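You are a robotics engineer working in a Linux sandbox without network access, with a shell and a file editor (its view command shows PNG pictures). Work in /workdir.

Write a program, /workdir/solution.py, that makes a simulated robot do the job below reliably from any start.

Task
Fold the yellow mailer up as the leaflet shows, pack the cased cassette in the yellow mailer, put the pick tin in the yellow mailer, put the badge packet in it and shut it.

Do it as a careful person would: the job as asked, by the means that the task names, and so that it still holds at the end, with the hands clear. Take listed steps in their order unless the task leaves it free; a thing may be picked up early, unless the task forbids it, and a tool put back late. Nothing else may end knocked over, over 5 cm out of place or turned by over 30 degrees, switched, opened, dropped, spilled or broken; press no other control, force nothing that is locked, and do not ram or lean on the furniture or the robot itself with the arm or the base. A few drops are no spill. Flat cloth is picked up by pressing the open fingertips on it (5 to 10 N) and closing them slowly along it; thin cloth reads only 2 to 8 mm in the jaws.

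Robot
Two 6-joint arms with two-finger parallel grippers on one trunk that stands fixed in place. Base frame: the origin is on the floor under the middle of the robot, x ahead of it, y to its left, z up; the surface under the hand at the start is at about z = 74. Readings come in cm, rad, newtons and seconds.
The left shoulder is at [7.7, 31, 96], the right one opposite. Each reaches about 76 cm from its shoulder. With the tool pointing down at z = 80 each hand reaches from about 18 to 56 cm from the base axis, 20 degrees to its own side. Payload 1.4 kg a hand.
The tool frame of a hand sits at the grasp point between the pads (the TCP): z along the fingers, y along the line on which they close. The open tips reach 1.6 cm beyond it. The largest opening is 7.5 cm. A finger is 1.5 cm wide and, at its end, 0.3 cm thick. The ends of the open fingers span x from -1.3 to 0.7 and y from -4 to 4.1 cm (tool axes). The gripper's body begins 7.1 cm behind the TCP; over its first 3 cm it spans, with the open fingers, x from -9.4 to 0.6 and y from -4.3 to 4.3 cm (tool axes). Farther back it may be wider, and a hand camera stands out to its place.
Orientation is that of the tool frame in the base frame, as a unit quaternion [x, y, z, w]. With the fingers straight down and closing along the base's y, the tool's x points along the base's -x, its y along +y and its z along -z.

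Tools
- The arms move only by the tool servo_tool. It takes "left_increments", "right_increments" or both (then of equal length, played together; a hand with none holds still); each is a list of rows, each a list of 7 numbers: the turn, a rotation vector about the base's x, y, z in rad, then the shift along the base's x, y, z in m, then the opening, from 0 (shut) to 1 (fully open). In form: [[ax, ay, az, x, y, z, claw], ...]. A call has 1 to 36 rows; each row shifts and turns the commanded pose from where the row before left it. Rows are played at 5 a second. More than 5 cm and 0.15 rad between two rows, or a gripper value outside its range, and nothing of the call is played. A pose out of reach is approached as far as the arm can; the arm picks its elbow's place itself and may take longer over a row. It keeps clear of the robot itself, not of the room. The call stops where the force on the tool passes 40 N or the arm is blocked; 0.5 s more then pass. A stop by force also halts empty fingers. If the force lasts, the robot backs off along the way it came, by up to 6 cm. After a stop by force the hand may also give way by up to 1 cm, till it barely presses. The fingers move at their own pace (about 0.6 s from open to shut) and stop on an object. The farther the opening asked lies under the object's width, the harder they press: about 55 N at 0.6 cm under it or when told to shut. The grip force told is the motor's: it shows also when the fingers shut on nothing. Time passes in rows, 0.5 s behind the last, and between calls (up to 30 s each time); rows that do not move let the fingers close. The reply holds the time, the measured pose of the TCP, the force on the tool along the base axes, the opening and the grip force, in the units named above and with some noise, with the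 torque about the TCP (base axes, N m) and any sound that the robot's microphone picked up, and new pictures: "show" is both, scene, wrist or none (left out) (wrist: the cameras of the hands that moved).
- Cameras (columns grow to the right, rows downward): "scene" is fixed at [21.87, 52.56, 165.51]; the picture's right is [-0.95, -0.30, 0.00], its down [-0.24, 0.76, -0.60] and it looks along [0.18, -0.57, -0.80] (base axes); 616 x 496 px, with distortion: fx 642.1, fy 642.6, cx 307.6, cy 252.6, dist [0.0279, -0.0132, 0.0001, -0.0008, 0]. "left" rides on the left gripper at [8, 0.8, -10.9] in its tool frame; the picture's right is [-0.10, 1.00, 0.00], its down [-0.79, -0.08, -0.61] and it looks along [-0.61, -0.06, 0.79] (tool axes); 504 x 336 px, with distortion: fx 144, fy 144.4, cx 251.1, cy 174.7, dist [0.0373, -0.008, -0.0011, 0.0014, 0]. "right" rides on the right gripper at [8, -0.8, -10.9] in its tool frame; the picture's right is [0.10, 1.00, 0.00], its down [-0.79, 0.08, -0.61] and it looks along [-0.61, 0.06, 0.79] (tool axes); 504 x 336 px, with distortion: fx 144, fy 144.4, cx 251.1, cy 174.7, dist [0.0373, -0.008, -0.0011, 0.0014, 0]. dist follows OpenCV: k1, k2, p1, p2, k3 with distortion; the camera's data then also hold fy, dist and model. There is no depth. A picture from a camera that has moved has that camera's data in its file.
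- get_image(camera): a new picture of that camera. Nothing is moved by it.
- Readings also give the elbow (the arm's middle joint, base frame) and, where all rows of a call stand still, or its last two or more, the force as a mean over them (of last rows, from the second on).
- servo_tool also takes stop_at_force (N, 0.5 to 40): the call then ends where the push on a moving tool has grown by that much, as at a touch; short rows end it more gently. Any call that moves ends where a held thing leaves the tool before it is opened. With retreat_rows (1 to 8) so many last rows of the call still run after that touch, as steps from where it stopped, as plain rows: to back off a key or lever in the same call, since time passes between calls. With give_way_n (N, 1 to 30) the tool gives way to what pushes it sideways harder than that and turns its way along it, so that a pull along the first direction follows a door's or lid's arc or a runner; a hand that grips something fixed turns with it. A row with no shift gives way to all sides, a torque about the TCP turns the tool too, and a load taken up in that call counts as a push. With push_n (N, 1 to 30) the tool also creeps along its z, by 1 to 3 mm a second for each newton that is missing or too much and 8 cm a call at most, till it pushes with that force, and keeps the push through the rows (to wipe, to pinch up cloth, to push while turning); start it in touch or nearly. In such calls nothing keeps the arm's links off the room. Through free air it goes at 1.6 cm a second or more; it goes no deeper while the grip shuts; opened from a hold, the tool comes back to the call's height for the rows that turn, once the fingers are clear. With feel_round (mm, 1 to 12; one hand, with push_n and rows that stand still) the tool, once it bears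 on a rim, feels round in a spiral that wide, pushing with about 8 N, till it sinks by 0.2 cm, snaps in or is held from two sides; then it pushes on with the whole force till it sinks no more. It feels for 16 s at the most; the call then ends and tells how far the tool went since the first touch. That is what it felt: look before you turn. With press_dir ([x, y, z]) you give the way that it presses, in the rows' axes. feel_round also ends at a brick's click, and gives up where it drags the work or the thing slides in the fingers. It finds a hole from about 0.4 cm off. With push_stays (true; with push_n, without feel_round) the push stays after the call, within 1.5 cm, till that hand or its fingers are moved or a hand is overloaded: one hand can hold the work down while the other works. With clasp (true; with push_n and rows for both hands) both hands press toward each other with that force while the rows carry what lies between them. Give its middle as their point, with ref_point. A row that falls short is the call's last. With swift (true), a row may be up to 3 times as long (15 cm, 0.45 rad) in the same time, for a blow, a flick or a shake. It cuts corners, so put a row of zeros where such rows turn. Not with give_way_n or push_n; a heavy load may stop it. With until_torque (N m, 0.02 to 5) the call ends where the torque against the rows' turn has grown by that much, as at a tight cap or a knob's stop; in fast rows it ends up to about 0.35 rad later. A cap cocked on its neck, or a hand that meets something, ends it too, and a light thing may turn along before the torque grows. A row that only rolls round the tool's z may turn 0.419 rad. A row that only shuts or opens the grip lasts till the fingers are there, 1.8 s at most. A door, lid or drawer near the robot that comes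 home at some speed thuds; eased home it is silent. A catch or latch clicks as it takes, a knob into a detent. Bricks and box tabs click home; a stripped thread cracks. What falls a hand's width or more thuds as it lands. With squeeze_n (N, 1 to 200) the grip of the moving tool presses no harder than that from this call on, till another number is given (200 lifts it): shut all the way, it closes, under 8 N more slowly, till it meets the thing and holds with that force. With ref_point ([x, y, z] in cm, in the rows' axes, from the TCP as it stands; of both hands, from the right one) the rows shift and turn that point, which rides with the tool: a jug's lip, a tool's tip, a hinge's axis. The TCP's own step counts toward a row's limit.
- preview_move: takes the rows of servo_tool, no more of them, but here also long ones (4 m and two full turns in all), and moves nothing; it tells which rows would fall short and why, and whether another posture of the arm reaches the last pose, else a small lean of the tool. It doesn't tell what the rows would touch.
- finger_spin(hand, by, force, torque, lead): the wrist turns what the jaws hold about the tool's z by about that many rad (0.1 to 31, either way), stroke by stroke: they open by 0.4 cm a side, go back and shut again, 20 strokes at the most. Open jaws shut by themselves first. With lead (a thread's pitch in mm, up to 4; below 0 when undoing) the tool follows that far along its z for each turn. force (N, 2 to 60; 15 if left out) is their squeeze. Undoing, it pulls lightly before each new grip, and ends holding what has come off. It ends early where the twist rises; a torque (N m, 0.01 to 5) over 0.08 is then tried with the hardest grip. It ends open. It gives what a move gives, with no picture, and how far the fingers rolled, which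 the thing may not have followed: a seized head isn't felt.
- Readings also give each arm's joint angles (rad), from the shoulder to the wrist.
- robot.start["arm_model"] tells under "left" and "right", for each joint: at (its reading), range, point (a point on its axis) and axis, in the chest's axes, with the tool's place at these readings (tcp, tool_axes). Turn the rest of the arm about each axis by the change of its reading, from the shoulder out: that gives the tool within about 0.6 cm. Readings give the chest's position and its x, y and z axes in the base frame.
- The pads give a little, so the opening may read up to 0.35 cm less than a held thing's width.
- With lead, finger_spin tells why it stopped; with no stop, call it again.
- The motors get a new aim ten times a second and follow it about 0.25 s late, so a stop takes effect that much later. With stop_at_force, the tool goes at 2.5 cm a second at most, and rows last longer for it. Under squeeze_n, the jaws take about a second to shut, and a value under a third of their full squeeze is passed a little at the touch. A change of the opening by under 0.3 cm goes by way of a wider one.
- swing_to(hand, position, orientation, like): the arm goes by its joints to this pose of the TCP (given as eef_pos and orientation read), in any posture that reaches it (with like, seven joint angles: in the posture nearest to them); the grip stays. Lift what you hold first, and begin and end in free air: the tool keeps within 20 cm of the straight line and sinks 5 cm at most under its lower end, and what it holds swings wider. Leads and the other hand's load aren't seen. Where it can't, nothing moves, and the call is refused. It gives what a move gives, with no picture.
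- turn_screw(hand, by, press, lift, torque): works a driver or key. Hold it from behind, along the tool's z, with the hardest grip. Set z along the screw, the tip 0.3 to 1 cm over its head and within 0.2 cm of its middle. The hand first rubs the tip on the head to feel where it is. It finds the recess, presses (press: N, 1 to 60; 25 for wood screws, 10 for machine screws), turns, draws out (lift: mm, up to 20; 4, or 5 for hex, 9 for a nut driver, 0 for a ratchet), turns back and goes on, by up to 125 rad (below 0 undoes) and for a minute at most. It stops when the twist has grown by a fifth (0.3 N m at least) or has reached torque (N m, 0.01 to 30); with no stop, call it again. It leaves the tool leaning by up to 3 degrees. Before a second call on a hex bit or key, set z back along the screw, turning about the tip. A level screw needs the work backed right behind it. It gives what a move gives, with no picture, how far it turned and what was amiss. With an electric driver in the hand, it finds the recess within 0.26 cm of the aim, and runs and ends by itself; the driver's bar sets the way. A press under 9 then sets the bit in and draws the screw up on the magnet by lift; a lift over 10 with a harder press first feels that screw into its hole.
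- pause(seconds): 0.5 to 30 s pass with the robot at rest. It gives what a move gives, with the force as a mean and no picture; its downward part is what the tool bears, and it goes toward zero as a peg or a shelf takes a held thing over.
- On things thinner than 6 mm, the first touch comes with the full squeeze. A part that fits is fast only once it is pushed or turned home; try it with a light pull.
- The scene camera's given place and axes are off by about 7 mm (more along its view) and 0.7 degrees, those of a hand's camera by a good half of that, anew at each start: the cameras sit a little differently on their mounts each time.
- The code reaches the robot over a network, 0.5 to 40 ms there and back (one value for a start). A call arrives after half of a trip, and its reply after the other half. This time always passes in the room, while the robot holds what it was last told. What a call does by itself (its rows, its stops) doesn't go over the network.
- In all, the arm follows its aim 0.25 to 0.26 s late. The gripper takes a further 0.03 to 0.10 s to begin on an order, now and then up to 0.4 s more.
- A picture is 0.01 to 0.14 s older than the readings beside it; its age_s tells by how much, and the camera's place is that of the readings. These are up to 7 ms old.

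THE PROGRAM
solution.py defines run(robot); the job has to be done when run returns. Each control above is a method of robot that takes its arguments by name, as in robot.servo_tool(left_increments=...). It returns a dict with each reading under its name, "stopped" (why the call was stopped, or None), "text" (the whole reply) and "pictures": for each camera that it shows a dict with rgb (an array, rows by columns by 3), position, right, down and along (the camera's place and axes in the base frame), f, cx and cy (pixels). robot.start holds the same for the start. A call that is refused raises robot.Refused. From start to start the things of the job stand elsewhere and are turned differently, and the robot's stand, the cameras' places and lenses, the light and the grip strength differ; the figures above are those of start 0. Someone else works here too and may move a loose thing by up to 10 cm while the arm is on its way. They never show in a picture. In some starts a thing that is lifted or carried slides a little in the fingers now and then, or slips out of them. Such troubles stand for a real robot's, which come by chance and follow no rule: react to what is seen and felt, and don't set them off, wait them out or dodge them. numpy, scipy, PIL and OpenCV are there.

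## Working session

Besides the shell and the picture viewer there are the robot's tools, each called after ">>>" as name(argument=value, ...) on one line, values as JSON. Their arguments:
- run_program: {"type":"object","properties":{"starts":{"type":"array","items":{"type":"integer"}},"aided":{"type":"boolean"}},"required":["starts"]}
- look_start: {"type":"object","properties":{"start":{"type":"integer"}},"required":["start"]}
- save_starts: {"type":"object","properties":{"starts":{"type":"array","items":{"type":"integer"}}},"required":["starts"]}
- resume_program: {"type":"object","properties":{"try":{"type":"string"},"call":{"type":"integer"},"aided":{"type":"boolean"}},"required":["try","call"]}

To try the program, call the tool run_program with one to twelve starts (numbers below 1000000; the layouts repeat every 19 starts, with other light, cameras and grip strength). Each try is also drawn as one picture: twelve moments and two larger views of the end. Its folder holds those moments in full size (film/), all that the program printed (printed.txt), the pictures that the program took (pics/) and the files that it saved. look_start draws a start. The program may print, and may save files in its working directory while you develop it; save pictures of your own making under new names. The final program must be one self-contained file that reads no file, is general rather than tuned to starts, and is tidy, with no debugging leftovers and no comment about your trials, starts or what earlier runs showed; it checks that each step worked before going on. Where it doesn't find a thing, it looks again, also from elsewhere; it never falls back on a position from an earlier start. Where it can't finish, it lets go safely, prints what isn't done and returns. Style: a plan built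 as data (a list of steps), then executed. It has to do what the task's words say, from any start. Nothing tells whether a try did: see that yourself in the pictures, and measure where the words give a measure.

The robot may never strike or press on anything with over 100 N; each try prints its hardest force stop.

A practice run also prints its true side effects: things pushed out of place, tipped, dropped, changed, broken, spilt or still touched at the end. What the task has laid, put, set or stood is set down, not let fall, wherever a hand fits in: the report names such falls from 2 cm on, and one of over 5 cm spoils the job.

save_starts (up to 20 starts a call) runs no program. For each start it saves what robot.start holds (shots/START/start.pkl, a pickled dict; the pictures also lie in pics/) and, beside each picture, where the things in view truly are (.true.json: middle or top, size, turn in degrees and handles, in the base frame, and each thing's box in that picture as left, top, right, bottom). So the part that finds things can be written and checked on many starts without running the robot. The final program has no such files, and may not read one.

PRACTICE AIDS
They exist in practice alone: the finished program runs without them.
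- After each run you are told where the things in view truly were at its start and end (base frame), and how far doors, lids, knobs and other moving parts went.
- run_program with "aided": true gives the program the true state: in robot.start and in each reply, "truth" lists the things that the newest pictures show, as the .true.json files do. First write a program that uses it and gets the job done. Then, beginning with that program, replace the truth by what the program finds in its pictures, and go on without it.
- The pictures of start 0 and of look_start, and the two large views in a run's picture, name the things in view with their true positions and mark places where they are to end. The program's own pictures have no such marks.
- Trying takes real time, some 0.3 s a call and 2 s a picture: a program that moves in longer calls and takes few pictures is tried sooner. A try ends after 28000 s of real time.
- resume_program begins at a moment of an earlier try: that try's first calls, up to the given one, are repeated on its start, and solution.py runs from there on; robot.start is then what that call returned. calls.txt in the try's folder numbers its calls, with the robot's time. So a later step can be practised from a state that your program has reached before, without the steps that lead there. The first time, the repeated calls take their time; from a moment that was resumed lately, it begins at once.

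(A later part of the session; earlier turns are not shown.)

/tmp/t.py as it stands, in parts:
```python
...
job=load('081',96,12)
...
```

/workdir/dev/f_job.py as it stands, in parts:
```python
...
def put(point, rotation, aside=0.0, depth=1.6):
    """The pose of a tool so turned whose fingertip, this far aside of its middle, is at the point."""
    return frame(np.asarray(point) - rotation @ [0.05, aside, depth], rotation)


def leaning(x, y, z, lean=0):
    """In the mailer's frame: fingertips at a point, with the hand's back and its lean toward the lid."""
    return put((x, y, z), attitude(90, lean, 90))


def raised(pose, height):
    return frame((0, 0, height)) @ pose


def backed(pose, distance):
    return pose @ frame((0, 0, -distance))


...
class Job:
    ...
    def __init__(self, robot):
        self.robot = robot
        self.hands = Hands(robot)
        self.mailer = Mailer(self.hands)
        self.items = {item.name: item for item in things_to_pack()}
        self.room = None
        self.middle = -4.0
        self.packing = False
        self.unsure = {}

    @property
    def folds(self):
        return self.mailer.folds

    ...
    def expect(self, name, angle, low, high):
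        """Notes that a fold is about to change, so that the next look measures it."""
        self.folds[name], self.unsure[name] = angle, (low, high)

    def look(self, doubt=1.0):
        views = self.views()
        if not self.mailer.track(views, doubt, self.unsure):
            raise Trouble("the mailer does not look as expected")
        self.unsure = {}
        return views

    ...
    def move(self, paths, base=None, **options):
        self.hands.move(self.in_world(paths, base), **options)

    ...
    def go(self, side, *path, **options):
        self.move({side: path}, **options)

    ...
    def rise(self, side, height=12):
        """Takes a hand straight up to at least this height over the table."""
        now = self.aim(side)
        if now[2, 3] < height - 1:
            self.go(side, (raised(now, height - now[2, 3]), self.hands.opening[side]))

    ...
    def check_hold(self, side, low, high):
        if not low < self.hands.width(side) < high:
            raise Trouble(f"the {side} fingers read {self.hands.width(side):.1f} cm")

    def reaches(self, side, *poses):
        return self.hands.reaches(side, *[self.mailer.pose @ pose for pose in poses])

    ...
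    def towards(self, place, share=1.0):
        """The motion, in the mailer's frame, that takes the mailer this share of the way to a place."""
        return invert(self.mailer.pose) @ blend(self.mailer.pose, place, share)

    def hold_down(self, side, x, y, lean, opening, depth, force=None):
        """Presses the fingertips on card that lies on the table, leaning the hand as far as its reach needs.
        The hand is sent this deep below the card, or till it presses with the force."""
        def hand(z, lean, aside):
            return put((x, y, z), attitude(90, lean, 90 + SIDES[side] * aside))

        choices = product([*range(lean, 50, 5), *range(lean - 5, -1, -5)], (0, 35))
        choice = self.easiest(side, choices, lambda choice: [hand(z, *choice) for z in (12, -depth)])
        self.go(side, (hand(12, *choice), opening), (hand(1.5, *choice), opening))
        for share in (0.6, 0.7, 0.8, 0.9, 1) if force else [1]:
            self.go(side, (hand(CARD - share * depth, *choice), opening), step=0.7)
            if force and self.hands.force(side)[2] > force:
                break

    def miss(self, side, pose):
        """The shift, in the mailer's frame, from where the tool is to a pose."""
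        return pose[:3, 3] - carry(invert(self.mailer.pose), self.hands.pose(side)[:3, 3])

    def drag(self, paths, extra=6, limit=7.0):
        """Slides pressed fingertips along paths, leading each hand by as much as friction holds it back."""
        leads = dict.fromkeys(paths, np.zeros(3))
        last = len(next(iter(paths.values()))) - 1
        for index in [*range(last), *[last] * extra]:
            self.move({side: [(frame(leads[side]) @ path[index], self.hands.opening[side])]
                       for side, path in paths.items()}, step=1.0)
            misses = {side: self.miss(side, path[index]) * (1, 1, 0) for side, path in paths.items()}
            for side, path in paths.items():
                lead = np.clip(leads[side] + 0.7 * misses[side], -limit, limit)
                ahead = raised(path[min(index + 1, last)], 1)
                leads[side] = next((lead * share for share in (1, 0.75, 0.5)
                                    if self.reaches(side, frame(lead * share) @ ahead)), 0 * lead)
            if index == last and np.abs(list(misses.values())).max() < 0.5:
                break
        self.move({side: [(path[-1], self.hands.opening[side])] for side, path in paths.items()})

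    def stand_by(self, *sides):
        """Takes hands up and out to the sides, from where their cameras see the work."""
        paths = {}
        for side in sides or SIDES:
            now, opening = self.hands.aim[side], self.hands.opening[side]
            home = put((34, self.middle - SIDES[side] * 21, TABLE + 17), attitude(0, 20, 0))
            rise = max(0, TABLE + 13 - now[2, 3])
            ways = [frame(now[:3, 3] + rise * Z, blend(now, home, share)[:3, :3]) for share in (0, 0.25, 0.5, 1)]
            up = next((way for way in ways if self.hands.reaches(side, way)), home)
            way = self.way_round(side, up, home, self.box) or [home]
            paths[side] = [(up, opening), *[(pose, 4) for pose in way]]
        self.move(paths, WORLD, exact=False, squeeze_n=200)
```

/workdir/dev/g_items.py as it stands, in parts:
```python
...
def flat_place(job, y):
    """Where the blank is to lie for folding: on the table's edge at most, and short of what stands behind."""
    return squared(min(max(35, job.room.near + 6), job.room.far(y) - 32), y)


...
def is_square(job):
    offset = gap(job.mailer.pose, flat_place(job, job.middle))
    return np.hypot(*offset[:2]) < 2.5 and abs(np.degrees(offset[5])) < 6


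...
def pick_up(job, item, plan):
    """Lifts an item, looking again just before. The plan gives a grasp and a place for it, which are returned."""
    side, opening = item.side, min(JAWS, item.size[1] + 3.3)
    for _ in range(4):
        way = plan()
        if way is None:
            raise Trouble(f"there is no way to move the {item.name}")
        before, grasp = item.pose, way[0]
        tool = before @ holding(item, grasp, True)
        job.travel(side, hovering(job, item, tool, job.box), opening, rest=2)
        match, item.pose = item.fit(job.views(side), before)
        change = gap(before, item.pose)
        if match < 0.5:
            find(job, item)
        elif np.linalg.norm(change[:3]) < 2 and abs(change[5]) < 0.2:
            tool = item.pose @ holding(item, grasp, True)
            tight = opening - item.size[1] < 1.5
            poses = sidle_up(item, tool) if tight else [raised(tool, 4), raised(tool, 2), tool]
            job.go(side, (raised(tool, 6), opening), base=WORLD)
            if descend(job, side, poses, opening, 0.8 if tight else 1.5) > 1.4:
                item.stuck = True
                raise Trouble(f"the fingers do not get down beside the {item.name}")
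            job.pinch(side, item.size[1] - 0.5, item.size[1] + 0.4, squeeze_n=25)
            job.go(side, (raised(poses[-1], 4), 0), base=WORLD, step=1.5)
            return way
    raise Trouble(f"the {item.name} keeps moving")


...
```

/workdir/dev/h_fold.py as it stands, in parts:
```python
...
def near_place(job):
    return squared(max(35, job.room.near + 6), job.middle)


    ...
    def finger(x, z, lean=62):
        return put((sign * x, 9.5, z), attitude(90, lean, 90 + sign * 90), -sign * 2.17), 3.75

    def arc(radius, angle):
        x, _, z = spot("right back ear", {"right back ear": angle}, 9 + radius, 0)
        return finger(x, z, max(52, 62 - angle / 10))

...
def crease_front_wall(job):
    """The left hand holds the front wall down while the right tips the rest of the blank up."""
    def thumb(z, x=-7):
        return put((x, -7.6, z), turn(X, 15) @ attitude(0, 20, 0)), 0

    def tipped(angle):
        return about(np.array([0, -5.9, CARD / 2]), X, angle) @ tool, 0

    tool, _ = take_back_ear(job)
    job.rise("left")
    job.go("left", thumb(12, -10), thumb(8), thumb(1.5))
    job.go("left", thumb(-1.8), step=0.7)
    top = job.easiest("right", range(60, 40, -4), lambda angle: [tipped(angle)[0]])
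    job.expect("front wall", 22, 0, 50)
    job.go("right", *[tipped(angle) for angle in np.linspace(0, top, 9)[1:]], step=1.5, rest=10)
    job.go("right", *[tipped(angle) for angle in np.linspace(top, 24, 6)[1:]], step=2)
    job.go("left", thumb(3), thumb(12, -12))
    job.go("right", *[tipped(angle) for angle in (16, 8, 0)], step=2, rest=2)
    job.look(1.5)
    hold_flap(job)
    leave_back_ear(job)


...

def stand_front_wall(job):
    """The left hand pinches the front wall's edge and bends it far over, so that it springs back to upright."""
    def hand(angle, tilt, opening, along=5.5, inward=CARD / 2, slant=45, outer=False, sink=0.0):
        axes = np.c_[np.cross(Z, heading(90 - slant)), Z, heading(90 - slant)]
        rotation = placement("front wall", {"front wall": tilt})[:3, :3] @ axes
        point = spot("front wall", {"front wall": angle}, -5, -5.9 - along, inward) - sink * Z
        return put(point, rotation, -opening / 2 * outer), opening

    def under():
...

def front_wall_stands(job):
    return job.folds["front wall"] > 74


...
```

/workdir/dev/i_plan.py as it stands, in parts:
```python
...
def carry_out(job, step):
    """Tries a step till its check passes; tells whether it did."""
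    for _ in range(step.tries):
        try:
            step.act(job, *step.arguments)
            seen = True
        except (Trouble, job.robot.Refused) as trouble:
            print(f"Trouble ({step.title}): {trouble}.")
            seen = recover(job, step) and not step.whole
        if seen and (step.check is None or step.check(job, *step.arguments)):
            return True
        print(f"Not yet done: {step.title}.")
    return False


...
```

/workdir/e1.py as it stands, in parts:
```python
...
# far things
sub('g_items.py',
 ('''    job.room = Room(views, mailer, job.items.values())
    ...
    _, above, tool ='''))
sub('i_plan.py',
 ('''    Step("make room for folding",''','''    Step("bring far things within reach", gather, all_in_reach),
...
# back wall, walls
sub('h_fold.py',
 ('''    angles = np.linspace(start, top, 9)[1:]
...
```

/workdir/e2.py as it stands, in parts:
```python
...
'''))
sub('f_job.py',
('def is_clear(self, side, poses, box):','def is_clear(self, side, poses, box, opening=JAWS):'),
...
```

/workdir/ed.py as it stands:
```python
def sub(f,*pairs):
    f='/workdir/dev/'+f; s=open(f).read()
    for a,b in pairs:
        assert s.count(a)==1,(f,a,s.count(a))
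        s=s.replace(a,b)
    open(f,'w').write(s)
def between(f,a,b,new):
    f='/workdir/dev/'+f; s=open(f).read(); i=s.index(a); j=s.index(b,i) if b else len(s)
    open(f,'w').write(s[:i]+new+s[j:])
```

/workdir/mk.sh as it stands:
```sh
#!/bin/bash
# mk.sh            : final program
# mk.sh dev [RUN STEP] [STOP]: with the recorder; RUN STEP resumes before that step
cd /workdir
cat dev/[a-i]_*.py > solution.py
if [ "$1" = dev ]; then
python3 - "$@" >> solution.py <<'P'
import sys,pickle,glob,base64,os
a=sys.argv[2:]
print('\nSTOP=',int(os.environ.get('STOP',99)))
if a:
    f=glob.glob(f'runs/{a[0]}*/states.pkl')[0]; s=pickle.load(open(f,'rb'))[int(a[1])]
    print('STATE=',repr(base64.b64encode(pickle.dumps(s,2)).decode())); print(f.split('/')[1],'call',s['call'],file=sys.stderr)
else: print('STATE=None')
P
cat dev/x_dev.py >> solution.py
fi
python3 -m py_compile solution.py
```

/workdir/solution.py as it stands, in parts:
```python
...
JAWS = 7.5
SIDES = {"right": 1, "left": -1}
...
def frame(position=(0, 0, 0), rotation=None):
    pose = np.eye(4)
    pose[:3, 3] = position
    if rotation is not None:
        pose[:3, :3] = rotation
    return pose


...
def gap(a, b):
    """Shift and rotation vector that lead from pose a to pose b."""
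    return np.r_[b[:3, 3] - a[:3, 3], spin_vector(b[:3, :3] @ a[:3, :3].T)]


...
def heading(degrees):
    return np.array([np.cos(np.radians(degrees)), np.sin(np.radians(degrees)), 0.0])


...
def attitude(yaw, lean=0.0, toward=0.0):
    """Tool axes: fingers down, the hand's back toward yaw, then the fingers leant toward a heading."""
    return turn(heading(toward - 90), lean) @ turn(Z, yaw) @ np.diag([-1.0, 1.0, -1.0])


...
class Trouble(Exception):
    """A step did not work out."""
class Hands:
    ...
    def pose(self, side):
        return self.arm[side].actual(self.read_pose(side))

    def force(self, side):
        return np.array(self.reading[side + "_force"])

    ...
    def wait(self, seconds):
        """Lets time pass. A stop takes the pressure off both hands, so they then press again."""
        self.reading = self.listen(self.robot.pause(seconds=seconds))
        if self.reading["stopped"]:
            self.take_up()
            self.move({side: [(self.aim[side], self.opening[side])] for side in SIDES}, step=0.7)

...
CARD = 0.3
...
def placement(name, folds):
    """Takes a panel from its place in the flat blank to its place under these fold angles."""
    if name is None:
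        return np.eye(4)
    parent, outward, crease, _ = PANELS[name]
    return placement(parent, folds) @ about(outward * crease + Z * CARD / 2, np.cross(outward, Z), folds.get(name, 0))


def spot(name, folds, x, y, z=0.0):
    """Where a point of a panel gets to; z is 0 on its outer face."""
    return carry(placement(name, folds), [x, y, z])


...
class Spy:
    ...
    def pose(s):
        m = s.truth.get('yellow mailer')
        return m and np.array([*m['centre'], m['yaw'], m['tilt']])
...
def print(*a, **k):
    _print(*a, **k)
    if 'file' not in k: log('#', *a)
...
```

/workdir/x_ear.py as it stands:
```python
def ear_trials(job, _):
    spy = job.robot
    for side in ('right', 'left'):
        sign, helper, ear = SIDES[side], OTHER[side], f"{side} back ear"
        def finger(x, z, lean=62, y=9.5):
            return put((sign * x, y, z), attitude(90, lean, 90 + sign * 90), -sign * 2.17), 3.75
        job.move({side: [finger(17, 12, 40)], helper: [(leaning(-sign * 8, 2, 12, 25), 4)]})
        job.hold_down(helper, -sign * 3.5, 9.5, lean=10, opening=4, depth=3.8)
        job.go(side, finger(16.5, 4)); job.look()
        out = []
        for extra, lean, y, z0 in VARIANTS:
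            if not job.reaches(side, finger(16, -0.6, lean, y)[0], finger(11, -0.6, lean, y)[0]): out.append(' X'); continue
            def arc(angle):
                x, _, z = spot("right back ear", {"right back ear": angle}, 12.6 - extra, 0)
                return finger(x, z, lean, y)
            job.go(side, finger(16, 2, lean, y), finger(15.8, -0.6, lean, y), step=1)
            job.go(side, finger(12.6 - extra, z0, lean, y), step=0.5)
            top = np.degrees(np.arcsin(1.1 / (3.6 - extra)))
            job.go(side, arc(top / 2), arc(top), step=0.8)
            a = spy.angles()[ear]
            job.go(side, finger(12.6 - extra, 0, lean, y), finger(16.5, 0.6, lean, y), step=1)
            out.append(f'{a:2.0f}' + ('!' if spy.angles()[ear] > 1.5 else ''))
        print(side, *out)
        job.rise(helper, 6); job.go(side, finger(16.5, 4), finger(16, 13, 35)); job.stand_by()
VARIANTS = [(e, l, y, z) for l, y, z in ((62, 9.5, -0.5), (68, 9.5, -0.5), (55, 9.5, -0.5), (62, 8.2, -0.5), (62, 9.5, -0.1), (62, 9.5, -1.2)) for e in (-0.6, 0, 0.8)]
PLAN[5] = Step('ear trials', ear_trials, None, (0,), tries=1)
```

>>> resume_program(try="095_start204", call=108, aided=true)

```text
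start 204: the program ran to its end; ended at 313 s after 131 calls; force stops 1, the hardest at 40 N; side effects: none; picture: runs/096_start204/film.png
truly, at the start (base frame, cm): yellow mailer middle [44.2, -7.7, 74.1], turned -109.0 degrees; cased cassette middle [47.1, -42.4, 77.4], turned -21.0 degrees; yellow mailer inside top [44.6, -7.8, 74.3], turned -109.0 degrees; pick tin middle [69.8, 14.3, 74.8], turned 36.0 degrees; badge packet middle [51.2, 26.2, 74.8], turned 70.0 degrees; red plug middle [34.4, 42.1, 74.6], turned 0.0 degrees; yellow plug middle [37.4, 41.8, 74.6], turned 0.0 degrees; blue plug middle [40.4, 37.7, 74.6], turned 0.0 degrees; yellow mailer right front ear middle [31.5, -15.7, 74.1], turned to -0.0 degrees (shut 90.0, open 0.0); purple plug middle [43.4, 36.1, 74.6], turned 0.0 degrees; modular synthesiser middle [53.3, 56.5, 77.1], turned -90.0 degrees; yellow mailer right outer wall middle [40.0, -20.0, 74.1], turned to -0.0 degrees (shut 90.0, open 0.0); yellow mailer right wall top middle [38.7, -23.8, 74.1], turned to 0.0 degrees (shut 90.0, open 0.0); yellow mailer right inner wall middle [37.4, -27.5, 74.1], turned to 0.0 degrees (shut 90.0, open 0.0); yellow mailer front wall middle [35.2, -4.6, 74.1], turned to -0.0 degrees (shut 90.0, open 0.0); yellow mailer right back ear middle [49.3, -21.8, 74.1], turned to 0.0 degrees (shut 90.0, open 0.0)
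truly, at the end (base frame, cm): yellow mailer middle [37.0, -3.7, 74.2], turned -92.0 degrees; cased cassette middle [47.1, -42.4, 77.4], turned -21.0 degrees; yellow mailer inside top [37.4, -3.7, 74.3], turned -92.0 degrees; pick tin middle [60.9, 18.0, 74.8], turned 4.0 degrees; badge packet middle [50.4, 27.0, 74.8], turned 0.0 degrees; yellow mailer right inner wall middle [36.2, -24.6, 74.2], turned to -0.0 degrees (shut 90.0, open 0.0); yellow mailer left inner wall middle [37.8, 17.2, 74.2], turned to -0.0 degrees (shut 90.0, open 0.0); yellow mailer right wall top middle [36.4, -20.7, 74.2], turned to 0.1 degrees (shut 90.0, open 0.0); yellow mailer left wall top middle [37.6, 13.2, 74.2], turned to 0.2 degrees (shut 90.0, open 0.0); yellow mailer left outer wall middle [37.5, 9.3, 74.2], turned to 0.0 degrees (shut 90.0, open 0.0); yellow mailer right outer wall middle [36.5, -16.7, 74.2], turned to 0.0 degrees (shut 90.0, open 0.0); yellow mailer left front ear middle [28.0, 8.3, 74.2], turned to 0.0 degrees (shut 90.0, open 0.0); yellow mailer right front ear middle [27.2, -15.0, 74.2], turned to 0.0 degrees (shut 90.0, open 0.0); yellow mailer right back ear middle [46.0, -15.7, 74.2], turned to 0.5 degrees (shut 90.0, open 0.0); yellow mailer left back ear middle [46.9, 7.5, 74.2], turned to 0.9 degrees (shut 90.0, open 0.0); yellow mailer front wall middle [27.5, -3.4, 74.2], turned to 0.0 degrees (shut 90.0, open 0.0)
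truly, parts that move: yellow mailer right front ear turns from 90 (shut) to 0 (open) degrees: -0 at the start, -0 to -0 on the way, 0 at the end; yellow mailer right outer wall turns from 90 (shut) to 0 (open) degrees: -0 at the start, -0 to -0 on the way, 0 at the end; yellow mailer right wall top turns from 90 (shut) to 0 (open) degrees: 0 at the start, 0 to 0.2 on the way, 0.1 at the end; yellow mailer right inner wall turns from 90 (shut) to 0 (open) degrees: 0 at the start, 0 to 0 on the way, -0 at the end; yellow mailer front wall turns from 90 (shut) to 0 (open) degrees: -0 at the start, -0 to -0 on the way, 0 at the end; yellow mailer right back ear turns from 90 (shut) to 0 (open) degrees: 0 at the start, 0 to 6.3 on the way, 0.5 at the end; yellow mailer left front ear turns from 90 (shut) to 0 (open) degrees: -0 at the start, -0 to -0 on the way, 0 at the end; yellow mailer left outer wall turns from 90 (shut) to 0 (open) degrees: -0 at the start, -0 to -0 on the way, 0 at the end
right  1  0 -0  X  X  X  4  4  0  6  4  0  5  5  1  6  4  2
Trouble (ear trials): the arms stopped in row 6 (left hand): the force on the tool passed its limit at 40 N (the readings are from after the stop); the commanded pose is now the measured one.
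stopped before 6 t 313.2
```

```bash
cd /workdir && python3 - <<'EOF'
s=open('x_ear.py').read()
a=s.index('VARIANTS = ['); b=s.index('PLAN[5]')
s=s[:a]+"VARIANTS = [(e, l, y, z) for l, y, z in ((62, 9.5, -0.5), (62, 8.5, -0.5), (56, 9.5, -0.5), (62, 9.5, -0.5)) for e in (-1.2, -0.8, -0.4, 0, 0.4)]\n"+s[b:]
s=s.replace("        print(side, *out)","        print(side, *[o + ' |' * (i % 5 == 4) for i, o in enumerate(out)])").replace("tries=1","tries=2")
open('x_ear.py','w').write(s)
EOF
STOP=6 ./mk.sh dev && cat x_ear.py >> solution.py
```

```text
(no output)
```

>>> run_program(starts=[204,210,201,202,206], aided=true)

```text
start 204: the program ran to its end; ended at 389 s after 288 calls; force stops 0; side effects: none; picture: runs/097_start204/film.png
truly, at the start (base frame, cm): yellow mailer middle [44.2, -7.7, 74.1], turned -109.0 degrees; cased cassette middle [47.1, -42.4, 77.4], turned -21.0 degrees; yellow mailer inside top [44.6, -7.8, 74.3], turned -109.0 degrees; pick tin middle [69.8, 14.3, 74.8], turned 36.0 degrees; badge packet middle [51.2, 26.2, 74.8], turned 70.0 degrees; red plug middle [34.4, 42.1, 74.6], turned 0.0 degrees; yellow plug middle [37.4, 41.8, 74.6], turned 0.0 degrees; blue plug middle [40.4, 37.7, 74.6], turned 0.0 degrees; yellow mailer right front ear middle [31.5, -15.7, 74.1], turned to -0.0 degrees (shut 90.0, open 0.0); purple plug middle [43.4, 36.1, 74.6], turned 0.0 degrees; modular synthesiser middle [53.3, 56.5, 77.1], turned -90.0 degrees; yellow mailer right outer wall middle [40.0, -20.0, 74.1], turned to -0.0 degrees (shut 90.0, open 0.0); yellow mailer right wall top middle [38.7, -23.8, 74.1], turned to 0.0 degrees (shut 90.0, open 0.0); yellow mailer right inner wall middle [37.4, -27.5, 74.1],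 turned to 0.0 degrees (shut 90.0, open 0.0); yellow mailer front wall middle [35.2, -4.6, 74.1], turned to -0.0 degrees (shut 90.0, open 0.0); yellow mailer right back ear middle [49.3, -21.8, 74.1], turned to 0.0 degrees (shut 90.0, open 0.0)
truly, at the end (base frame, cm): yellow mailer middle [37.4, -3.8, 74.2], turned -93.0 degrees; cased cassette middle [47.1, -42.4, 77.4], turned -21.0 degrees; yellow mailer inside top [37.8, -3.9, 74.3], turned -93.0 degrees; pick tin middle [61.2, 17.9, 74.8], turned 4.0 degrees; badge packet middle [51.7, 27.0, 74.8], turned 1.0 degrees; yellow mailer right inner wall middle [36.2, -24.7, 74.2], turned to -0.1 degrees (shut 90.0, open 0.0); yellow mailer right wall top middle [36.4, -20.8, 74.2], turned to 0.2 degrees (shut 90.0, open 0.0); yellow mailer left inner wall middle [38.5, 17.0, 74.2], turned to -0.1 degrees (shut 90.0, open 0.0); yellow mailer left wall top middle [38.3, 13.1, 74.2], turned to 0.1 degrees (shut 90.0, open 0.0); yellow mailer right outer wall middle [36.7, -16.8, 74.2], turned to 0.0 degrees (shut 90.0, open 0.0); yellow mailer left outer wall middle [38.1, 9.1, 74.2], turned to 0.0 degrees (shut 90.0, open 0.0); yellow mailer left front ear middle [28.6, 8.3, 74.2], turned to 0.0 degrees (shut 90.0, open 0.0); yellow mailer right front ear middle [27.3, -14.9, 74.1], turned to 0.0 degrees (shut 90.0, open 0.0); yellow mailer right back ear middle [46.1, -16.0, 74.2], turned to 0.1 degrees (shut 90.0, open 0.0); yellow mailer left back ear middle [47.4, 7.3, 74.2], turned to 1.0 degrees (shut 90.0, open 0.0); yellow mailer front wall middle [27.9, -3.3, 74.1], turned to -0.0 degrees (shut 90.0, open 0.0)
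truly, parts that move: yellow mailer right front ear turns from 90 (shut) to 0 (open) degrees: -0 at the start, -0 to -0 on the way, 0 at the end; yellow mailer right outer wall turns from 90 (shut) to 0 (open) degrees: -0 at the start, -0 to 0.1 on the way, 0 at the end; yellow mailer right wall top turns from 90 (shut) to 0 (open) degrees: 0 at the start, 0 to 0.3 on the way, 0.2 at the end; yellow mailer right inner wall turns from 90 (shut) to 0 (open) degrees: 0 at the start, -0.1 to 0 on the way, -0.1 at the end; yellow mailer front wall turns from 90 (shut) to 0 (open) degrees: -0 at the start, -0 to 0.1 on the way, -0 at the end; yellow mailer right back ear turns from 90 (shut) to 0 (open) degrees: 0 at the start, 0 to 3.5 on the way, 0.1 at the end; yellow mailer left front ear turns from 90 (shut) to 0 (open) degrees: -0 at the start, -0 to -0 on the way, 0 at the end; yellow mailer left outer wall turns from 90 (shut) to 0 (open) degrees: -0 at the start, -0 to -0 on the way, 0 at the end
Not yet done: square the blank up.
right  1  1  0  1  0 |  0  4  0  0  0 |  0  3  3  2 -0 |  2  1  0  0  0 |
left  2  3  5  2  1 |  6  5  3  2  1 |  6  2  3  1  1 |  6  5  4  2  1 |
stopped before 6 t 389.3

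start 210: the program ran to its end; ended at 327 s after 241 calls; force stops 0; side effects: none; picture: runs/097_start210/film.png
truly, at the start (base frame, cm): yellow mailer middle [42.7, 8.6, 74.1], turned -105.0 degrees; cased cassette middle [43.9, -31.1, 77.4], turned 5.0 degrees; yellow mailer inside top [43.1, 8.5, 74.3], turned -105.0 degrees; pick tin middle [57.3, 37.4, 74.8], turned 33.0 degrees; badge packet middle [36.1, 37.6, 74.8], turned -1.0 degrees; yellow mailer left front ear middle [36.6, 22.3, 74.1], turned to -0.0 degrees (shut 90.0, open 0.0); yellow mailer left outer wall middle [46.0, 21.2, 74.1], turned to -0.0 degrees (shut 90.0, open 0.0); yellow mailer left wall top middle [47.0, 25.1, 74.1], turned to 0.0 degrees (shut 90.0, open 0.0); yellow mailer front wall middle [33.5, 11.0, 74.1], turned to -0.0 degrees (shut 90.0, open 0.0); yellow mailer left inner wall middle [48.0, 28.9, 74.1], turned to 0.0 degrees (shut 90.0, open 0.0); yellow mailer right front ear middle [30.7, -0.3, 74.1], turned to -0.0 degrees (shut 90.0, open 0.0); yellow mailer right wall top middle [38.5, -7.8, 74.1], turned to 0.0 degrees (shut 90.0, open 0.0); yellow mailer right inner wall middle [37.5, -11.6, 74.1], turned to 0.0 degrees (shut 90.0, open 0.0); yellow mailer left back ear middle [54.8, 17.5, 74.1], turned to 0.0 degrees (shut 90.0, open 0.0); yellow mailer right outer wall middle [39.5, -3.9, 74.1], turned to -0.0 degrees (shut 90.0, open 0.0); purple plug middle [43.4, 46.1, 74.6], turned 0.0 degrees
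truly, at the end (base frame, cm): yellow mailer middle [35.9, 1.8, 74.1], turned -90.0 degrees; cased cassette middle [37.0, -30.5, 77.4], turned 0.0 degrees; yellow mailer inside top [36.3, 1.8, 74.3], turned -90.0 degrees; pick tin middle [57.3, 37.4, 74.8], turned 33.0 degrees; badge packet middle [36.1, 37.6, 74.8], turned -1.0 degrees; yellow mailer right inner wall middle [36.0, -19.1, 74.2], turned to -0.1 degrees (shut 90.0, open 0.0); yellow mailer right wall top middle [35.9, -15.2, 74.2], turned to 0.2 degrees (shut 90.0, open 0.0); yellow mailer left inner wall middle [35.8, 22.7, 74.2], turned to -0.0 degrees (shut 90.0, open 0.0); yellow mailer left wall top middle [35.8, 18.8, 74.2], turned to 0.0 degrees (shut 90.0, open 0.0); yellow mailer right outer wall middle [35.9, -11.2, 74.2], turned to 0.0 degrees (shut 90.0, open 0.0); yellow mailer left outer wall middle [35.8, 14.8, 74.2], turned to 0.0 degrees (shut 90.0, open 0.0); yellow mailer right front ear middle [26.5, -9.9, 74.2], turned to 0.0 degrees (shut 90.0, open 0.0); yellow mailer left front ear middle [26.4, 13.4, 74.2], turned to 0.0 degrees (shut 90.0, open 0.0); yellow mailer left back ear middle [45.2, 13.5, 74.2], turned to 0.0 degrees (shut 90.0, open 0.0); yellow mailer right back ear middle [45.3, -9.8, 74.2], turned to 1.2 degrees (shut 90.0, open 0.0); yellow mailer front wall middle [26.3, 1.7, 74.2], turned to 0.0 degrees (shut 90.0, open 0.0)
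truly, parts that move: yellow mailer left front ear turns from 90 (shut) to 0 (open) degrees: -0 at the start, -0 to 0.1 on the way, 0 at the end; yellow mailer left outer wall turns from 90 (shut) to 0 (open) degrees: -0 at the start, -0 to -0 on the way, 0 at the end; yellow mailer left wall top turns from 90 (shut) to 0 (open) degrees: 0 at the start, 0 to 0.1 on the way, 0 at the end; yellow mailer front wall turns from 90 (shut) to 0 (open) degrees: -0 at the start, -0 to 0.1 on the way, 0 at the end; yellow mailer left inner wall turns from 90 (shut) to 0 (open) degrees: 0 at the start, 0 to 0 on the way, -0 at the end; yellow mailer right front ear turns from 90 (shut) to 0 (open) degrees: -0 at the start, -0 to -0 on the way, 0 at the end; yellow mailer right wall top turns from 90 (shut) to 0 (open) degrees: 0 at the start, 0 to 0.3 on the way, 0.2 at the end; yellow mailer right inner wall turns from 90 (shut) to 0 (open) degrees: 0 at the start, -0.1 to 0 on the way, -0.1 at the end
right  5  8  4  1  1 |  1  5  4  1  2 |  1  7  4  4  1 |  1  6  3  0  1 |
left  0  1  1  2  1 |  0  1  2  2  2 |  0  0  1  4  0 |  0  4  4  1  0 |
stopped before 6 t 327.2

start 201: the program ran to its end; ended at 375 s after 275 calls; force stops 0; side effects: none; picture: runs/097_start201/film.png
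truly, at the start (base frame, cm): yellow mailer middle [36.1, -6.6, 74.1], turned -104.0 degrees; cased cassette middle [48.9, -35.2, 77.4], turned -15.0 degrees; yellow mailer inside top [36.5, -6.6, 74.3], turned -104.0 degrees; pick tin middle [42.4, 25.5, 74.8], turned -108.0 degrees; badge packet middle [32.8, 20.9, 74.8], turned 57.0 degrees; yellow mailer right outer wall middle [33.0, -19.2, 74.1], turned to -0.0 degrees (shut 90.0, open 0.0); yellow plug middle [27.4, 46.8, 74.6], turned 0.0 degrees; yellow mailer right wall top middle [32.1, -23.1, 74.1], turned to 0.0 degrees (shut 90.0, open 0.0); yellow mailer right back ear middle [42.5, -20.1, 74.1], turned to 0.0 degrees (shut 90.0, open 0.0); blue plug middle [30.4, 42.7, 74.6], turned 0.0 degrees; red plug middle [24.4, 47.1, 74.6], turned 0.0 degrees; modular synthesiser middle [43.3, 61.5, 77.1], turned -90.0 degrees; purple plug middle [33.4, 41.1, 74.6], turned 0.0 degrees; yellow mailer right inner wall middle [31.2, -26.9, 74.1], turned to 0.0 degrees (shut 90.0, open 0.0); yellow mailer right front ear middle [24.2, -15.7, 74.1], turned to -0.0 degrees (shut 90.0, open 0.0); yellow mailer back wall middle [45.4, -8.8, 74.1], turned to -0.0 degrees (shut 90.0, open 0.0)
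truly, at the end (base frame, cm): yellow mailer middle [33.9, -3.5, 74.1], turned -88.0 degrees; cased cassette middle [34.9, -35.6, 77.4], turned 1.0 degrees; yellow mailer inside top [34.3, -3.5, 74.3], turned -88.0 degrees; pick tin middle [42.1, 27.1, 74.8], turned -179.0 degrees; badge packet middle [33.2, 26.9, 74.8], turned 0.0 degrees; yellow mailer left inner wall middle [33.1, 17.4, 74.2], turned to -0.0 degrees (shut 90.0, open 0.0); yellow mailer right inner wall middle [34.7, -24.4, 74.2], turned to -0.1 degrees (shut 90.0, open 0.0); yellow mailer left wall top middle [33.2, 13.4, 74.2], turned to 0.1 degrees (shut 90.0, open 0.0); yellow mailer right wall top middle [34.6, -20.5, 74.2], turned to 0.2 degrees (shut 90.0, open 0.0); yellow mailer left outer wall middle [33.4, 9.5, 74.2], turned to 0.0 degrees (shut 90.0, open 0.0); yellow mailer right outer wall middle [34.4, -16.5, 74.2], turned to 0.0 degrees (shut 90.0, open 0.0); yellow mailer right front ear middle [25.0, -15.5, 74.2], turned to 0.0 degrees (shut 90.0, open 0.0); yellow mailer left front ear middle [24.0, 7.7, 74.2], turned to 0.0 degrees (shut 90.0, open 0.0); yellow mailer left back ear middle [42.9, 8.5, 74.2], turned to 1.1 degrees (shut 90.0, open 0.0); yellow mailer right back ear middle [43.8, -14.8, 74.2], turned to 0.5 degrees (shut 90.0, open 0.0); yellow mailer left lid wing middle [52.4, 8.1, 74.2], turned to 0.1 degrees (shut 90.0, open 0.0)
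truly, parts that move: yellow mailer right outer wall turns from 90 (shut) to 0 (open) degrees: -0 at the start, -0 to -0 on the way, 0 at the end; yellow mailer right wall top turns from 90 (shut) to 0 (open) degrees: 0 at the start, 0 to 0.3 on the way, 0.2 at the end; yellow mailer right back ear turns from 90 (shut) to 0 (open) degrees: 0 at the start, 0 to 6.7 on the way, 0.5 at the end; yellow mailer right inner wall turns from 90 (shut) to 0 (open) degrees: 0 at the start, -0.1 to 0 on the way, -0.1 at the end; yellow mailer right front ear turns from 90 (shut) to 0 (open) degrees: -0 at the start, -0 to -0 on the way, 0 at the end; yellow mailer back wall turns from 90 (shut) to 0 (open) degrees: -0 at the start, -0 to -0 on the way, -0 at the end; yellow mailer left outer wall turns from 90 (shut) to 0 (open) degrees: -0 at the start, -0 to -0 on the way, 0 at the end; yellow mailer left wall top turns from 90 (shut) to 0 (open) degrees: 0 at the start, 0 to 0.2 on the way, 0.1 at the end
right  6  6  4  4  2 |  7  6  5  3  1 |  5  5  5  3  1 |  5  5  3  3  0 |
left  6  6  3  2  1 |  0  7  4  1  1 |  1  4  2  1  1 |  1  6  5  2  1 |
stopped before 6 t 375.2

start 202: the program ran to its end; ended at 334 s after 241 calls; force stops 0; side effects: none; picture: runs/097_start202/film.png
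truly, at the start (base frame, cm): yellow mailer middle [34.1, -0.6, 74.1], turned -107.0 degrees; cased cassette middle [41.4, -32.4, 77.4], turned -41.0 degrees; yellow mailer inside top [34.5, -0.8, 74.3], turned -107.0 degrees; pick tin middle [59.6, 20.8, 74.8], turned 5.0 degrees; badge packet middle [48.0, 32.3, 74.8], turned 97.0 degrees; yellow plug middle [27.4, 51.8, 74.6], turned 0.0 degrees; yellow mailer right back ear middle [39.6, -14.6, 74.1], turned to 0.0 degrees (shut 90.0, open 0.0); blue plug middle [30.4, 47.7, 74.6], turned 0.0 degrees; red plug middle [24.4, 52.1, 74.6], turned 0.0 degrees; yellow mailer right outer wall middle [30.2, -13.1, 74.1], turned to -0.0 degrees (shut 90.0, open 0.0); yellow mailer right wall top middle [29.1, -16.9, 74.1], turned to 0.0 degrees (shut 90.0, open 0.0); purple plug middle [33.4, 46.1, 74.6], turned 0.0 degrees; yellow mailer right inner wall middle [27.9, -20.6, 74.1], turned to 0.0 degrees (shut 90.0, open 0.0); yellow mailer right lid wing middle [48.9, -16.7, 74.1], turned to 0.0 degrees (shut 90.0, open 0.0); modular synthesiser middle [43.3, 66.5, 77.1], turned -90.0 degrees; yellow mailer back wall middle [43.2, -3.5, 74.1], turned to -0.0 degrees (shut 90.0, open 0.0)
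truly, at the end (base frame, cm): yellow mailer middle [36.1, -5.3, 74.2], turned -86.0 degrees; cased cassette middle [27.3, -33.1, 77.4], turned 0.0 degrees; yellow mailer inside top [36.5, -5.3, 74.3], turned -86.0 degrees; pick tin middle [59.6, 20.8, 74.8], turned 5.0 degrees; badge packet middle [48.0, 32.3, 74.8], turned 97.0 degrees; yellow mailer left inner wall middle [34.6, 15.5, 74.2], turned to -0.0 degrees (shut 90.0, open 0.0); yellow mailer right inner wall middle [37.6, -26.2, 74.2], turned to -0.1 degrees (shut 90.0, open 0.0); yellow mailer right wall top middle [37.3, -22.3, 74.2], turned to 0.1 degrees (shut 90.0, open 0.0); yellow mailer left wall top middle [34.9, 11.6, 74.2], turned to 0.1 degrees (shut 90.0, open 0.0); yellow mailer right outer wall middle [37.0, -18.3, 74.2], turned to 0.0 degrees (shut 90.0, open 0.0); yellow mailer left outer wall middle [35.2, 7.7, 74.2], turned to 0.0 degrees (shut 90.0, open 0.0); yellow mailer right front ear middle [27.5, -17.6, 74.2], turned to 0.0 degrees (shut 90.0, open 0.0); yellow mailer left front ear middle [25.9, 5.6, 74.2], turned to 0.0 degrees (shut 90.0, open 0.0); yellow mailer left back ear middle [44.6, 7.0, 74.2], turned to 1.0 degrees (shut 90.0, open 0.0); yellow mailer right back ear middle [46.3, -16.3, 74.2], turned to 0.1 degrees (shut 90.0, open 0.0); yellow mailer front wall middle [26.6, -6.0, 74.2], turned to -0.0 degrees (shut 90.0, open 0.0)
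truly, parts that move: yellow mailer right back ear turns from 90 (shut) to 0 (open) degrees: 0 at the start, 0 to 7.5 on the way, 0.1 at the end; yellow mailer right outer wall turns from 90 (shut) to 0 (open) degrees: -0 at the start, -0 to -0 on the way, 0 at the end; yellow mailer right wall top turns from 90 (shut) to 0 (open) degrees: 0 at the start, 0 to 0.2 on the way, 0.1 at the end; yellow mailer right inner wall turns from 90 (shut) to 0 (open) degrees: 0 at the start, -0.1 to 0 on the way, -0.1 at the end; yellow mailer right lid wing turns from 90 (shut) to 0 (open) degrees: 0 at the start, 0 to 0.1 on the way, 0.1 at the end; yellow mailer back wall turns from 90 (shut) to 0 (open) degrees: -0 at the start, -0 to -0 on the way, 0 at the end; yellow mailer left outer wall turns from 90 (shut) to 0 (open) degrees: -0 at the start, -0 to -0 on the way, 0 at the end; yellow mailer left wall top turns from 90 (shut) to 0 (open) degrees: 0 at the start, 0 to 0.2 on the way, 0.1 at the end
right  0  7  8  5  3 |  6  7  6  4  4 |  1  5  5  4  1 |  1  4  4  4  1 |
left  1  5  5  2  1 |  0  5  2  1  0 |  0  5  3  1  1 |  1  5  2  1  1 |
stopped before 6 t 334.2

start 206: the program ran to its end; ended at 369 s after 279 calls; force stops 0; side effects: none; picture: runs/097_start206/film.png
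truly, at the start (base frame, cm): yellow mailer middle [46.2, -18.3, 74.1], turned -103.0 degrees; cased cassette middle [41.1, -48.4, 77.4], turned 2.0 degrees; yellow mailer inside top [46.6, -18.4, 74.3], turned -103.0 degrees; pick tin middle [46.8, 17.3, 74.8], turned 143.0 degrees; badge packet middle [38.8, 5.0, 74.8], turned 20.0 degrees; red plug middle [34.4, 37.1, 74.6], turned 0.0 degrees; yellow plug middle [37.4, 36.8, 74.6], turned 0.0 degrees; yellow mailer right front ear middle [34.5, -27.6, 74.1], turned to -0.0 degrees (shut 90.0, open 0.0); blue plug middle [40.4, 32.7, 74.6], turned 0.0 degrees; yellow mailer front wall middle [37.0, -16.2, 74.1], turned to -0.0 degrees (shut 90.0, open 0.0); purple plug middle [43.4, 31.1, 74.6], turned 0.0 degrees; yellow mailer right outer wall middle [43.3, -31.0, 74.1], turned to -0.0 degrees (shut 90.0, open 0.0); yellow mailer right wall top middle [42.5, -34.9, 74.1], turned to 0.0 degrees (shut 90.0, open 0.0); yellow mailer right inner wall middle [41.6, -38.7, 74.1], turned to 0.0 degrees (shut 90.0, open 0.0); yellow mailer left front ear middle [39.7, -4.9, 74.1], turned to -0.0 degrees (shut 90.0, open 0.0); modular synthesiser middle [53.3, 51.5, 77.1], turned -90.0 degrees
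truly, at the end (base frame, cm): yellow mailer middle [35.9, -4.1, 74.1], turned -90.0 degrees; cased cassette middle [41.1, -48.4, 77.4], turned 2.0 degrees; yellow mailer inside top [36.3, -4.1, 74.3], turned -90.0 degrees; pick tin middle [34.6, 25.7, 74.8], turned -180.0 degrees; badge packet middle [61.1, 13.7, 74.8], turned -18.0 degrees; yellow mailer right inner wall middle [35.7, -25.0, 74.2], turned to -0.1 degrees (shut 90.0, open 0.0); yellow mailer left inner wall middle [36.0, 16.9, 74.2], turned to -0.0 degrees (shut 90.0, open 0.0); yellow mailer right wall top middle [35.8, -21.0, 74.2], turned to 0.3 degrees (shut 90.0, open 0.0); yellow mailer left wall top middle [36.0, 12.9, 74.2], turned to 0.2 degrees (shut 90.0, open 0.0); yellow mailer left outer wall middle [36.0, 8.9, 74.1], turned to -0.0 degrees (shut 90.0, open 0.0); yellow mailer right outer wall middle [35.8, -17.1, 74.2], turned to 0.0 degrees (shut 90.0, open 0.0); yellow mailer left front ear middle [26.5, 7.6, 74.2], turned to -0.0 degrees (shut 90.0, open 0.0); yellow mailer right front ear middle [26.4, -15.6, 74.2], turned to 0.0 degrees (shut 90.0, open 0.0); yellow mailer left back ear middle [45.4, 7.5, 74.2], turned to 1.1 degrees (shut 90.0, open 0.0); yellow mailer right back ear middle [45.2, -15.8, 74.2], turned to 0.2 degrees (shut 90.0, open 0.0); purple plug middle [43.4, 31.1, 74.6], turned 0.0 degrees
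truly, parts that move: yellow mailer right front ear turns from 90 (shut) to 0 (open) degrees: -0 at the start, -0 to 0.1 on the way, 0 at the end; yellow mailer front wall turns from 90 (shut) to 0 (open) degrees: -0 at the start, -0 to 0.1 on the way, 0.1 at the end; yellow mailer right outer wall turns from 90 (shut) to 0 (open) degrees: -0 at the start, -0 to -0 on the way, 0 at the end; yellow mailer right wall top turns from 90 (shut) to 0 (open) degrees: 0 at the start, 0 to 0.6 on the way, 0.3 at the end; yellow mailer right inner wall turns from 90 (shut) to 0 (open) degrees: 0 at the start, -0.1 to 0 on the way, -0.1 at the end; yellow mailer left front ear turns from 90 (shut) to 0 (open) degrees: -0 at the start, -0 to -0 on the way, -0 at the end; yellow mailer left wall top turns from 90 (shut) to 0 (open) degrees: 0 at the start, 0 to 0.4 on the way, 0.2 at the end; yellow mailer left outer wall turns from 90 (shut) to 0 (open) degrees: -0 at the start, -0 to -0 on the way, -0 at the end
Not yet done: square the blank up.
right  1  5  2  1  1 |  4  1  4  2 -0 |  3  3  0  0  0 |  0  3  2  0  0 |
left  6  5  4  2  1 |  7  5  5  3  1 |  0  6  4  4  2 |  1  7  6  4  4 |
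stopped before 6 t 369.4
```

```bash
cd /workdir && for s in 201 202 203 204 205 206 207 208 209 210 211; do awk -v s=$s '{k[NR]=$4} $4=="pause" && !d {n=0; for(i=NR-1;k[i]=="servo_tool";i--) n++; print s, "increments", n-3; d=1}' runs/094_start$s/calls.txt; done | tr '\n' ';'; python3 - <<'EOF'
exec(open('/workdir/ed.py').read())
sub('f_job.py',
("""        self.unsure = {}

    @property
    def folds""","""        self.unsure = {}
        self.attempt = 0

    @property
    def folds"""),
("""    def look(self, doubt=1.0):
        views = self.views()
""","""    def look(self, doubt=1.0, earlier=()):
        views = [*self.views(), *earlier]
"""),
("""        for share in (0.6, 0.7, 0.8, 0.9, 1) if force else [1]:
            self.go(side, (hand(CARD - share * depth, *choice), opening), step=0.7)
            if force and self.hands.force(side)[2] > force:
                break
""","""        self.bear_down(side, hand(CARD, *choice), depth, force)

    def bear_down(self, side, touch, depth, force=None):
        \"\"\"Sends a hand this deep below the pose at which it touches, or till it presses with the force.\"\"\"
        for share in np.linspace(0.5, 1, 5) if force else [1]:
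            self.go(side, (raised(touch, -share * depth), self.hands.opening[side]), step=0.7)
            if force and self.hands.force(side)[2] > force:
                break
"""),
('''leaning the hand as far as its reach needs.
        The hand is sent this deep below the card, or till it presses with the force."""''','''leaning the hand as far as its reach needs."""'''))
between('f_job.py','    def drag(','    def stand_by','''    def drag(self, paths, extra=6, limit=7.0):
        """Slides pressed fingertips along paths, leading each hand by as much as friction holds it back.
        A hand that sticks fast presses less."""
        leads, eased = dict.fromkeys(paths, np.zeros(3)), dict.fromkeys(paths, 0.0)
        last = len(next(iter(paths.values()))) - 1
        for index in [*range(last), *[last] * extra]:
            before = {side: self.hands.pose(side) for side in paths}
            self.move({side: [(frame(leads[side] + eased[side] * Z) @ path[index], self.hands.opening[side])]
                       for side, path in paths.items()}, step=1.0)
            misses = {side: self.miss(side, path[index]) * (1, 1, 0) for side, path in paths.items()}
            for side, path in paths.items():
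                moved = np.linalg.norm(gap(before[side], self.hands.pose(side))[:3])
                if moved < 0.3 and np.linalg.norm(misses[side]) > 1.5 and np.linalg.norm(leads[side]) > 2:
                    eased[side] = min(0.9, eased[side] + 0.3)
                lead = np.clip(leads[side] + 0.7 * misses[side], -limit, limit)
                ahead = raised(path[min(index + 1, last)], 1)
                leads[side] = next((lead * share for share in (1, 0.75, 0.5)
                                    if self.reaches(side, frame(lead * share) @ ahead)), 0 * lead)
            if index == last and np.abs(list(misses.values())).max() < 0.5:
                break
        self.move({side: [(raised(path[-1], eased[side]), self.hands.opening[side])] for side, path in paths.items()})

''')
sub('g_items.py',
("""    offset = gap(job.mailer.pose, flat_place(job, job.middle))
    return np.hypot(*offset[:2]) < 2.5 and abs(np.degrees(offset[5])) < 6
""","""    \"\"\"Whether the blank lies well enough; the more tries it has taken, the less is asked.\"\"\"
    offset, slack = gap(job.mailer.pose, flat_place(job, job.middle)), 1 + 0.15 * max(0, job.attempt - 2)
    return np.hypot(*offset[:2]) < 2.5 * slack and abs(np.degrees(offset[5])) < 6 * slack
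"""))
sub('i_plan.py',("    for _ in range(step.tries):\n","    for job.attempt in range(step.tries):\n"))
sub('h_fold.py',
("""    for _ in range(4):
        job.expect(ear, job.folds[ear], 0, 60)
        job.look()
        job.go(side, finger(16, 2), finger(15.8, -0.6), step=1)
        job.go(side, finger(12.6, -0.5), step=0.5)
        if job.folds[ear] > 9:
            break
        job.go(side, *[arc(3.6 + angle / 80, angle) for angle in range(10, 61, 10)], step=0.8)
        job.go(side, finger(16.5, 4), step=1.5)
    else:
        raise Trouble(f"the finger does not get under the {ear}")
""","""    # Friction takes the edge up only under a push that is neither too light nor too hard, so each go pushes differently.
    for radius in (4.2, 3.8, 4.5, 3.5, None):
        job.expect(ear, job.folds[ear], 0, 60)
        job.look()
        if job.folds[ear] > 9:
            break
        if radius is None:
            raise Trouble(f"the finger does not get under the {ear}")
        job.go(side, finger(16, 2), finger(15.8, -0.6), step=1)
        job.go(side, finger(9 + radius, -0.5), step=0.5)
        job.go(side, *[arc(radius + (4.35 - radius) * angle / 60, angle) for angle in range(10, 61, 10)], step=0.8)
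        job.go(side, finger(16.5, 4), step=1.5)
    job.go(side, finger(16, 2), finger(15.8, -0.6), step=1)
    job.go(side, finger(12.6, -0.5), step=0.5)
"""),
("""    job.go("left", thumb(-1.8), step=0.7)
""","""    job.bear_down("left", thumb(CARD)[0], 2.3, force=17)
"""))
between('h_fold.py','def stand_front_wall','def front_wall_stands','''def at_front_wall(angle, tilt, opening, along=5.5, inward=CARD / 2, slant=45, outer=False, sink=0.0):
    """The left hand at the front wall's edge, with its middle or its outer finger where the wall is at this angle."""
    axes = np.c_[np.cross(Z, heading(90 - slant)), Z, heading(90 - slant)]
    rotation = placement("front wall", {"front wall": tilt})[:3, :3] @ axes
    point = spot("front wall", {"front wall": angle}, -5, -5.9 - along, inward) - sink * Z
    return put(point, rotation, -opening / 2 * outer), opening


def round_front_wall(job):
    """The open left hand with its fingers on both sides of the front wall's edge."""
    start = job.folds["front wall"]
    return at_front_wall(start, max(55, start), 4, 5.8, -0.9, outer=True)[0]


def bend_front_wall(job):
    """The left hand pinches the front wall's edge and bends it far over, while the right holds the base down."""
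    hand, start = at_front_wall, job.folds["front wall"]
    job.expect("front wall", start, 0, 120)
    job.go("left", (backed(round_front_wall(job), 4), 4), (round_front_wall(job), 4), step=1)
    first = max(60, start)
    job.go("left", hand(max(40, start), max(58, start), 2.5, inward=0, outer=True), hand(first, first, 0, sink=0.8),
           step=0.7, rest=2)
    job.check_hold("left", 0.1, 0.6)
    job.rise("right", 13)
    place = near_place(job)
    job.go("left", *[(job.towards(place, min(1, (angle - first) / (115 - first)))
                      @ hand(angle, angle, 0, sink=0.2 + angle / 150)[0], 0)
                     for angle in np.linspace(first, 126, 8)[1:]], step=1.5)
    job.mailer.pose, job.folds["front wall"] = place, 122
    job.expect("front wall", 122, 90, 140)
    job.look(1.5)
    job.hold_down("right", 4.6, 3, lean=10, opening=1.5, depth=2.7, force=11)
    job.expect("front wall", 86, 30, 120)
    job.go("left", hand(140, 120, 2.4, 6.2, 0, outer=True), hand(152, 108, 3.3, 6.4, 0, 40, True),
           hand(166, 96, 3.8, 6.4, 0, 38, True), step=1)
    job.go("left", hand(180, 94, 3.8, 6.6, 0, 38, True), step=0.7)
    job.hands.wait(12)
    off = hand(80, 90, 3.8, 6.2, -0.7, 38, True)[0]
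    job.go("left", *[hand(angle, 90, 3.8, 6.2, 0, 38, True) for angle in range(165, 89, -15)], (off, 3.8),
           (backed(off, 5), 3.8), step=1.5, rest=1)


def stand_front_wall(job):
    """Looks along the front wall and, unless it stands, bends it so far that it springs back to upright."""
    paths = {"left": [(put((-12, -10, 13), attitude(45, 20, 45)), 4)]}
    if job.attempt or job.folds["base"] > 5:        # with its front wall up, the blank rocks back unless it is held
        job.rise("right")
        job.hold_down("right", 16.5, 0, lean=0, opening=JAWS, depth=2.0)
        job.folds["base"] = 0
        job.look(2)
    else:
        paths["right"] = [(leaning(14, 0, 14, 20), 3)]
    job.move(paths)
    job.go("left", (backed(round_front_wall(job), 5), 4), step=3, rest=1)
    job.expect("front wall", job.folds["front wall"], 0, 100)
    job.look()
    if job.folds["base"] > 5:
        raise Trouble("the blank has rocked back")
    if job.folds["front wall"] < 78:
        bend_front_wall(job)
    for side in SIDES:
        job.expect(f"{side} front ear", -10, -30, 20)
    along_wall = job.views("left")
    job.stand_by("left")
    job.look(earlier=along_wall)


''')
EOF
./mk.sh; awk 'length>120 {print FNR": "$0}' solution.py
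```

```text
201 increments 2;202 increments 3;203 increments 4;204 increments 2;205 increments 4;206 increments 2;207 increments 3;208 increments 3;209 increments 1;210 increments 4;211 increments 2;1570:     # Friction takes the edge up only under a push that is neither too light nor too hard, so each go pushes differently.
```

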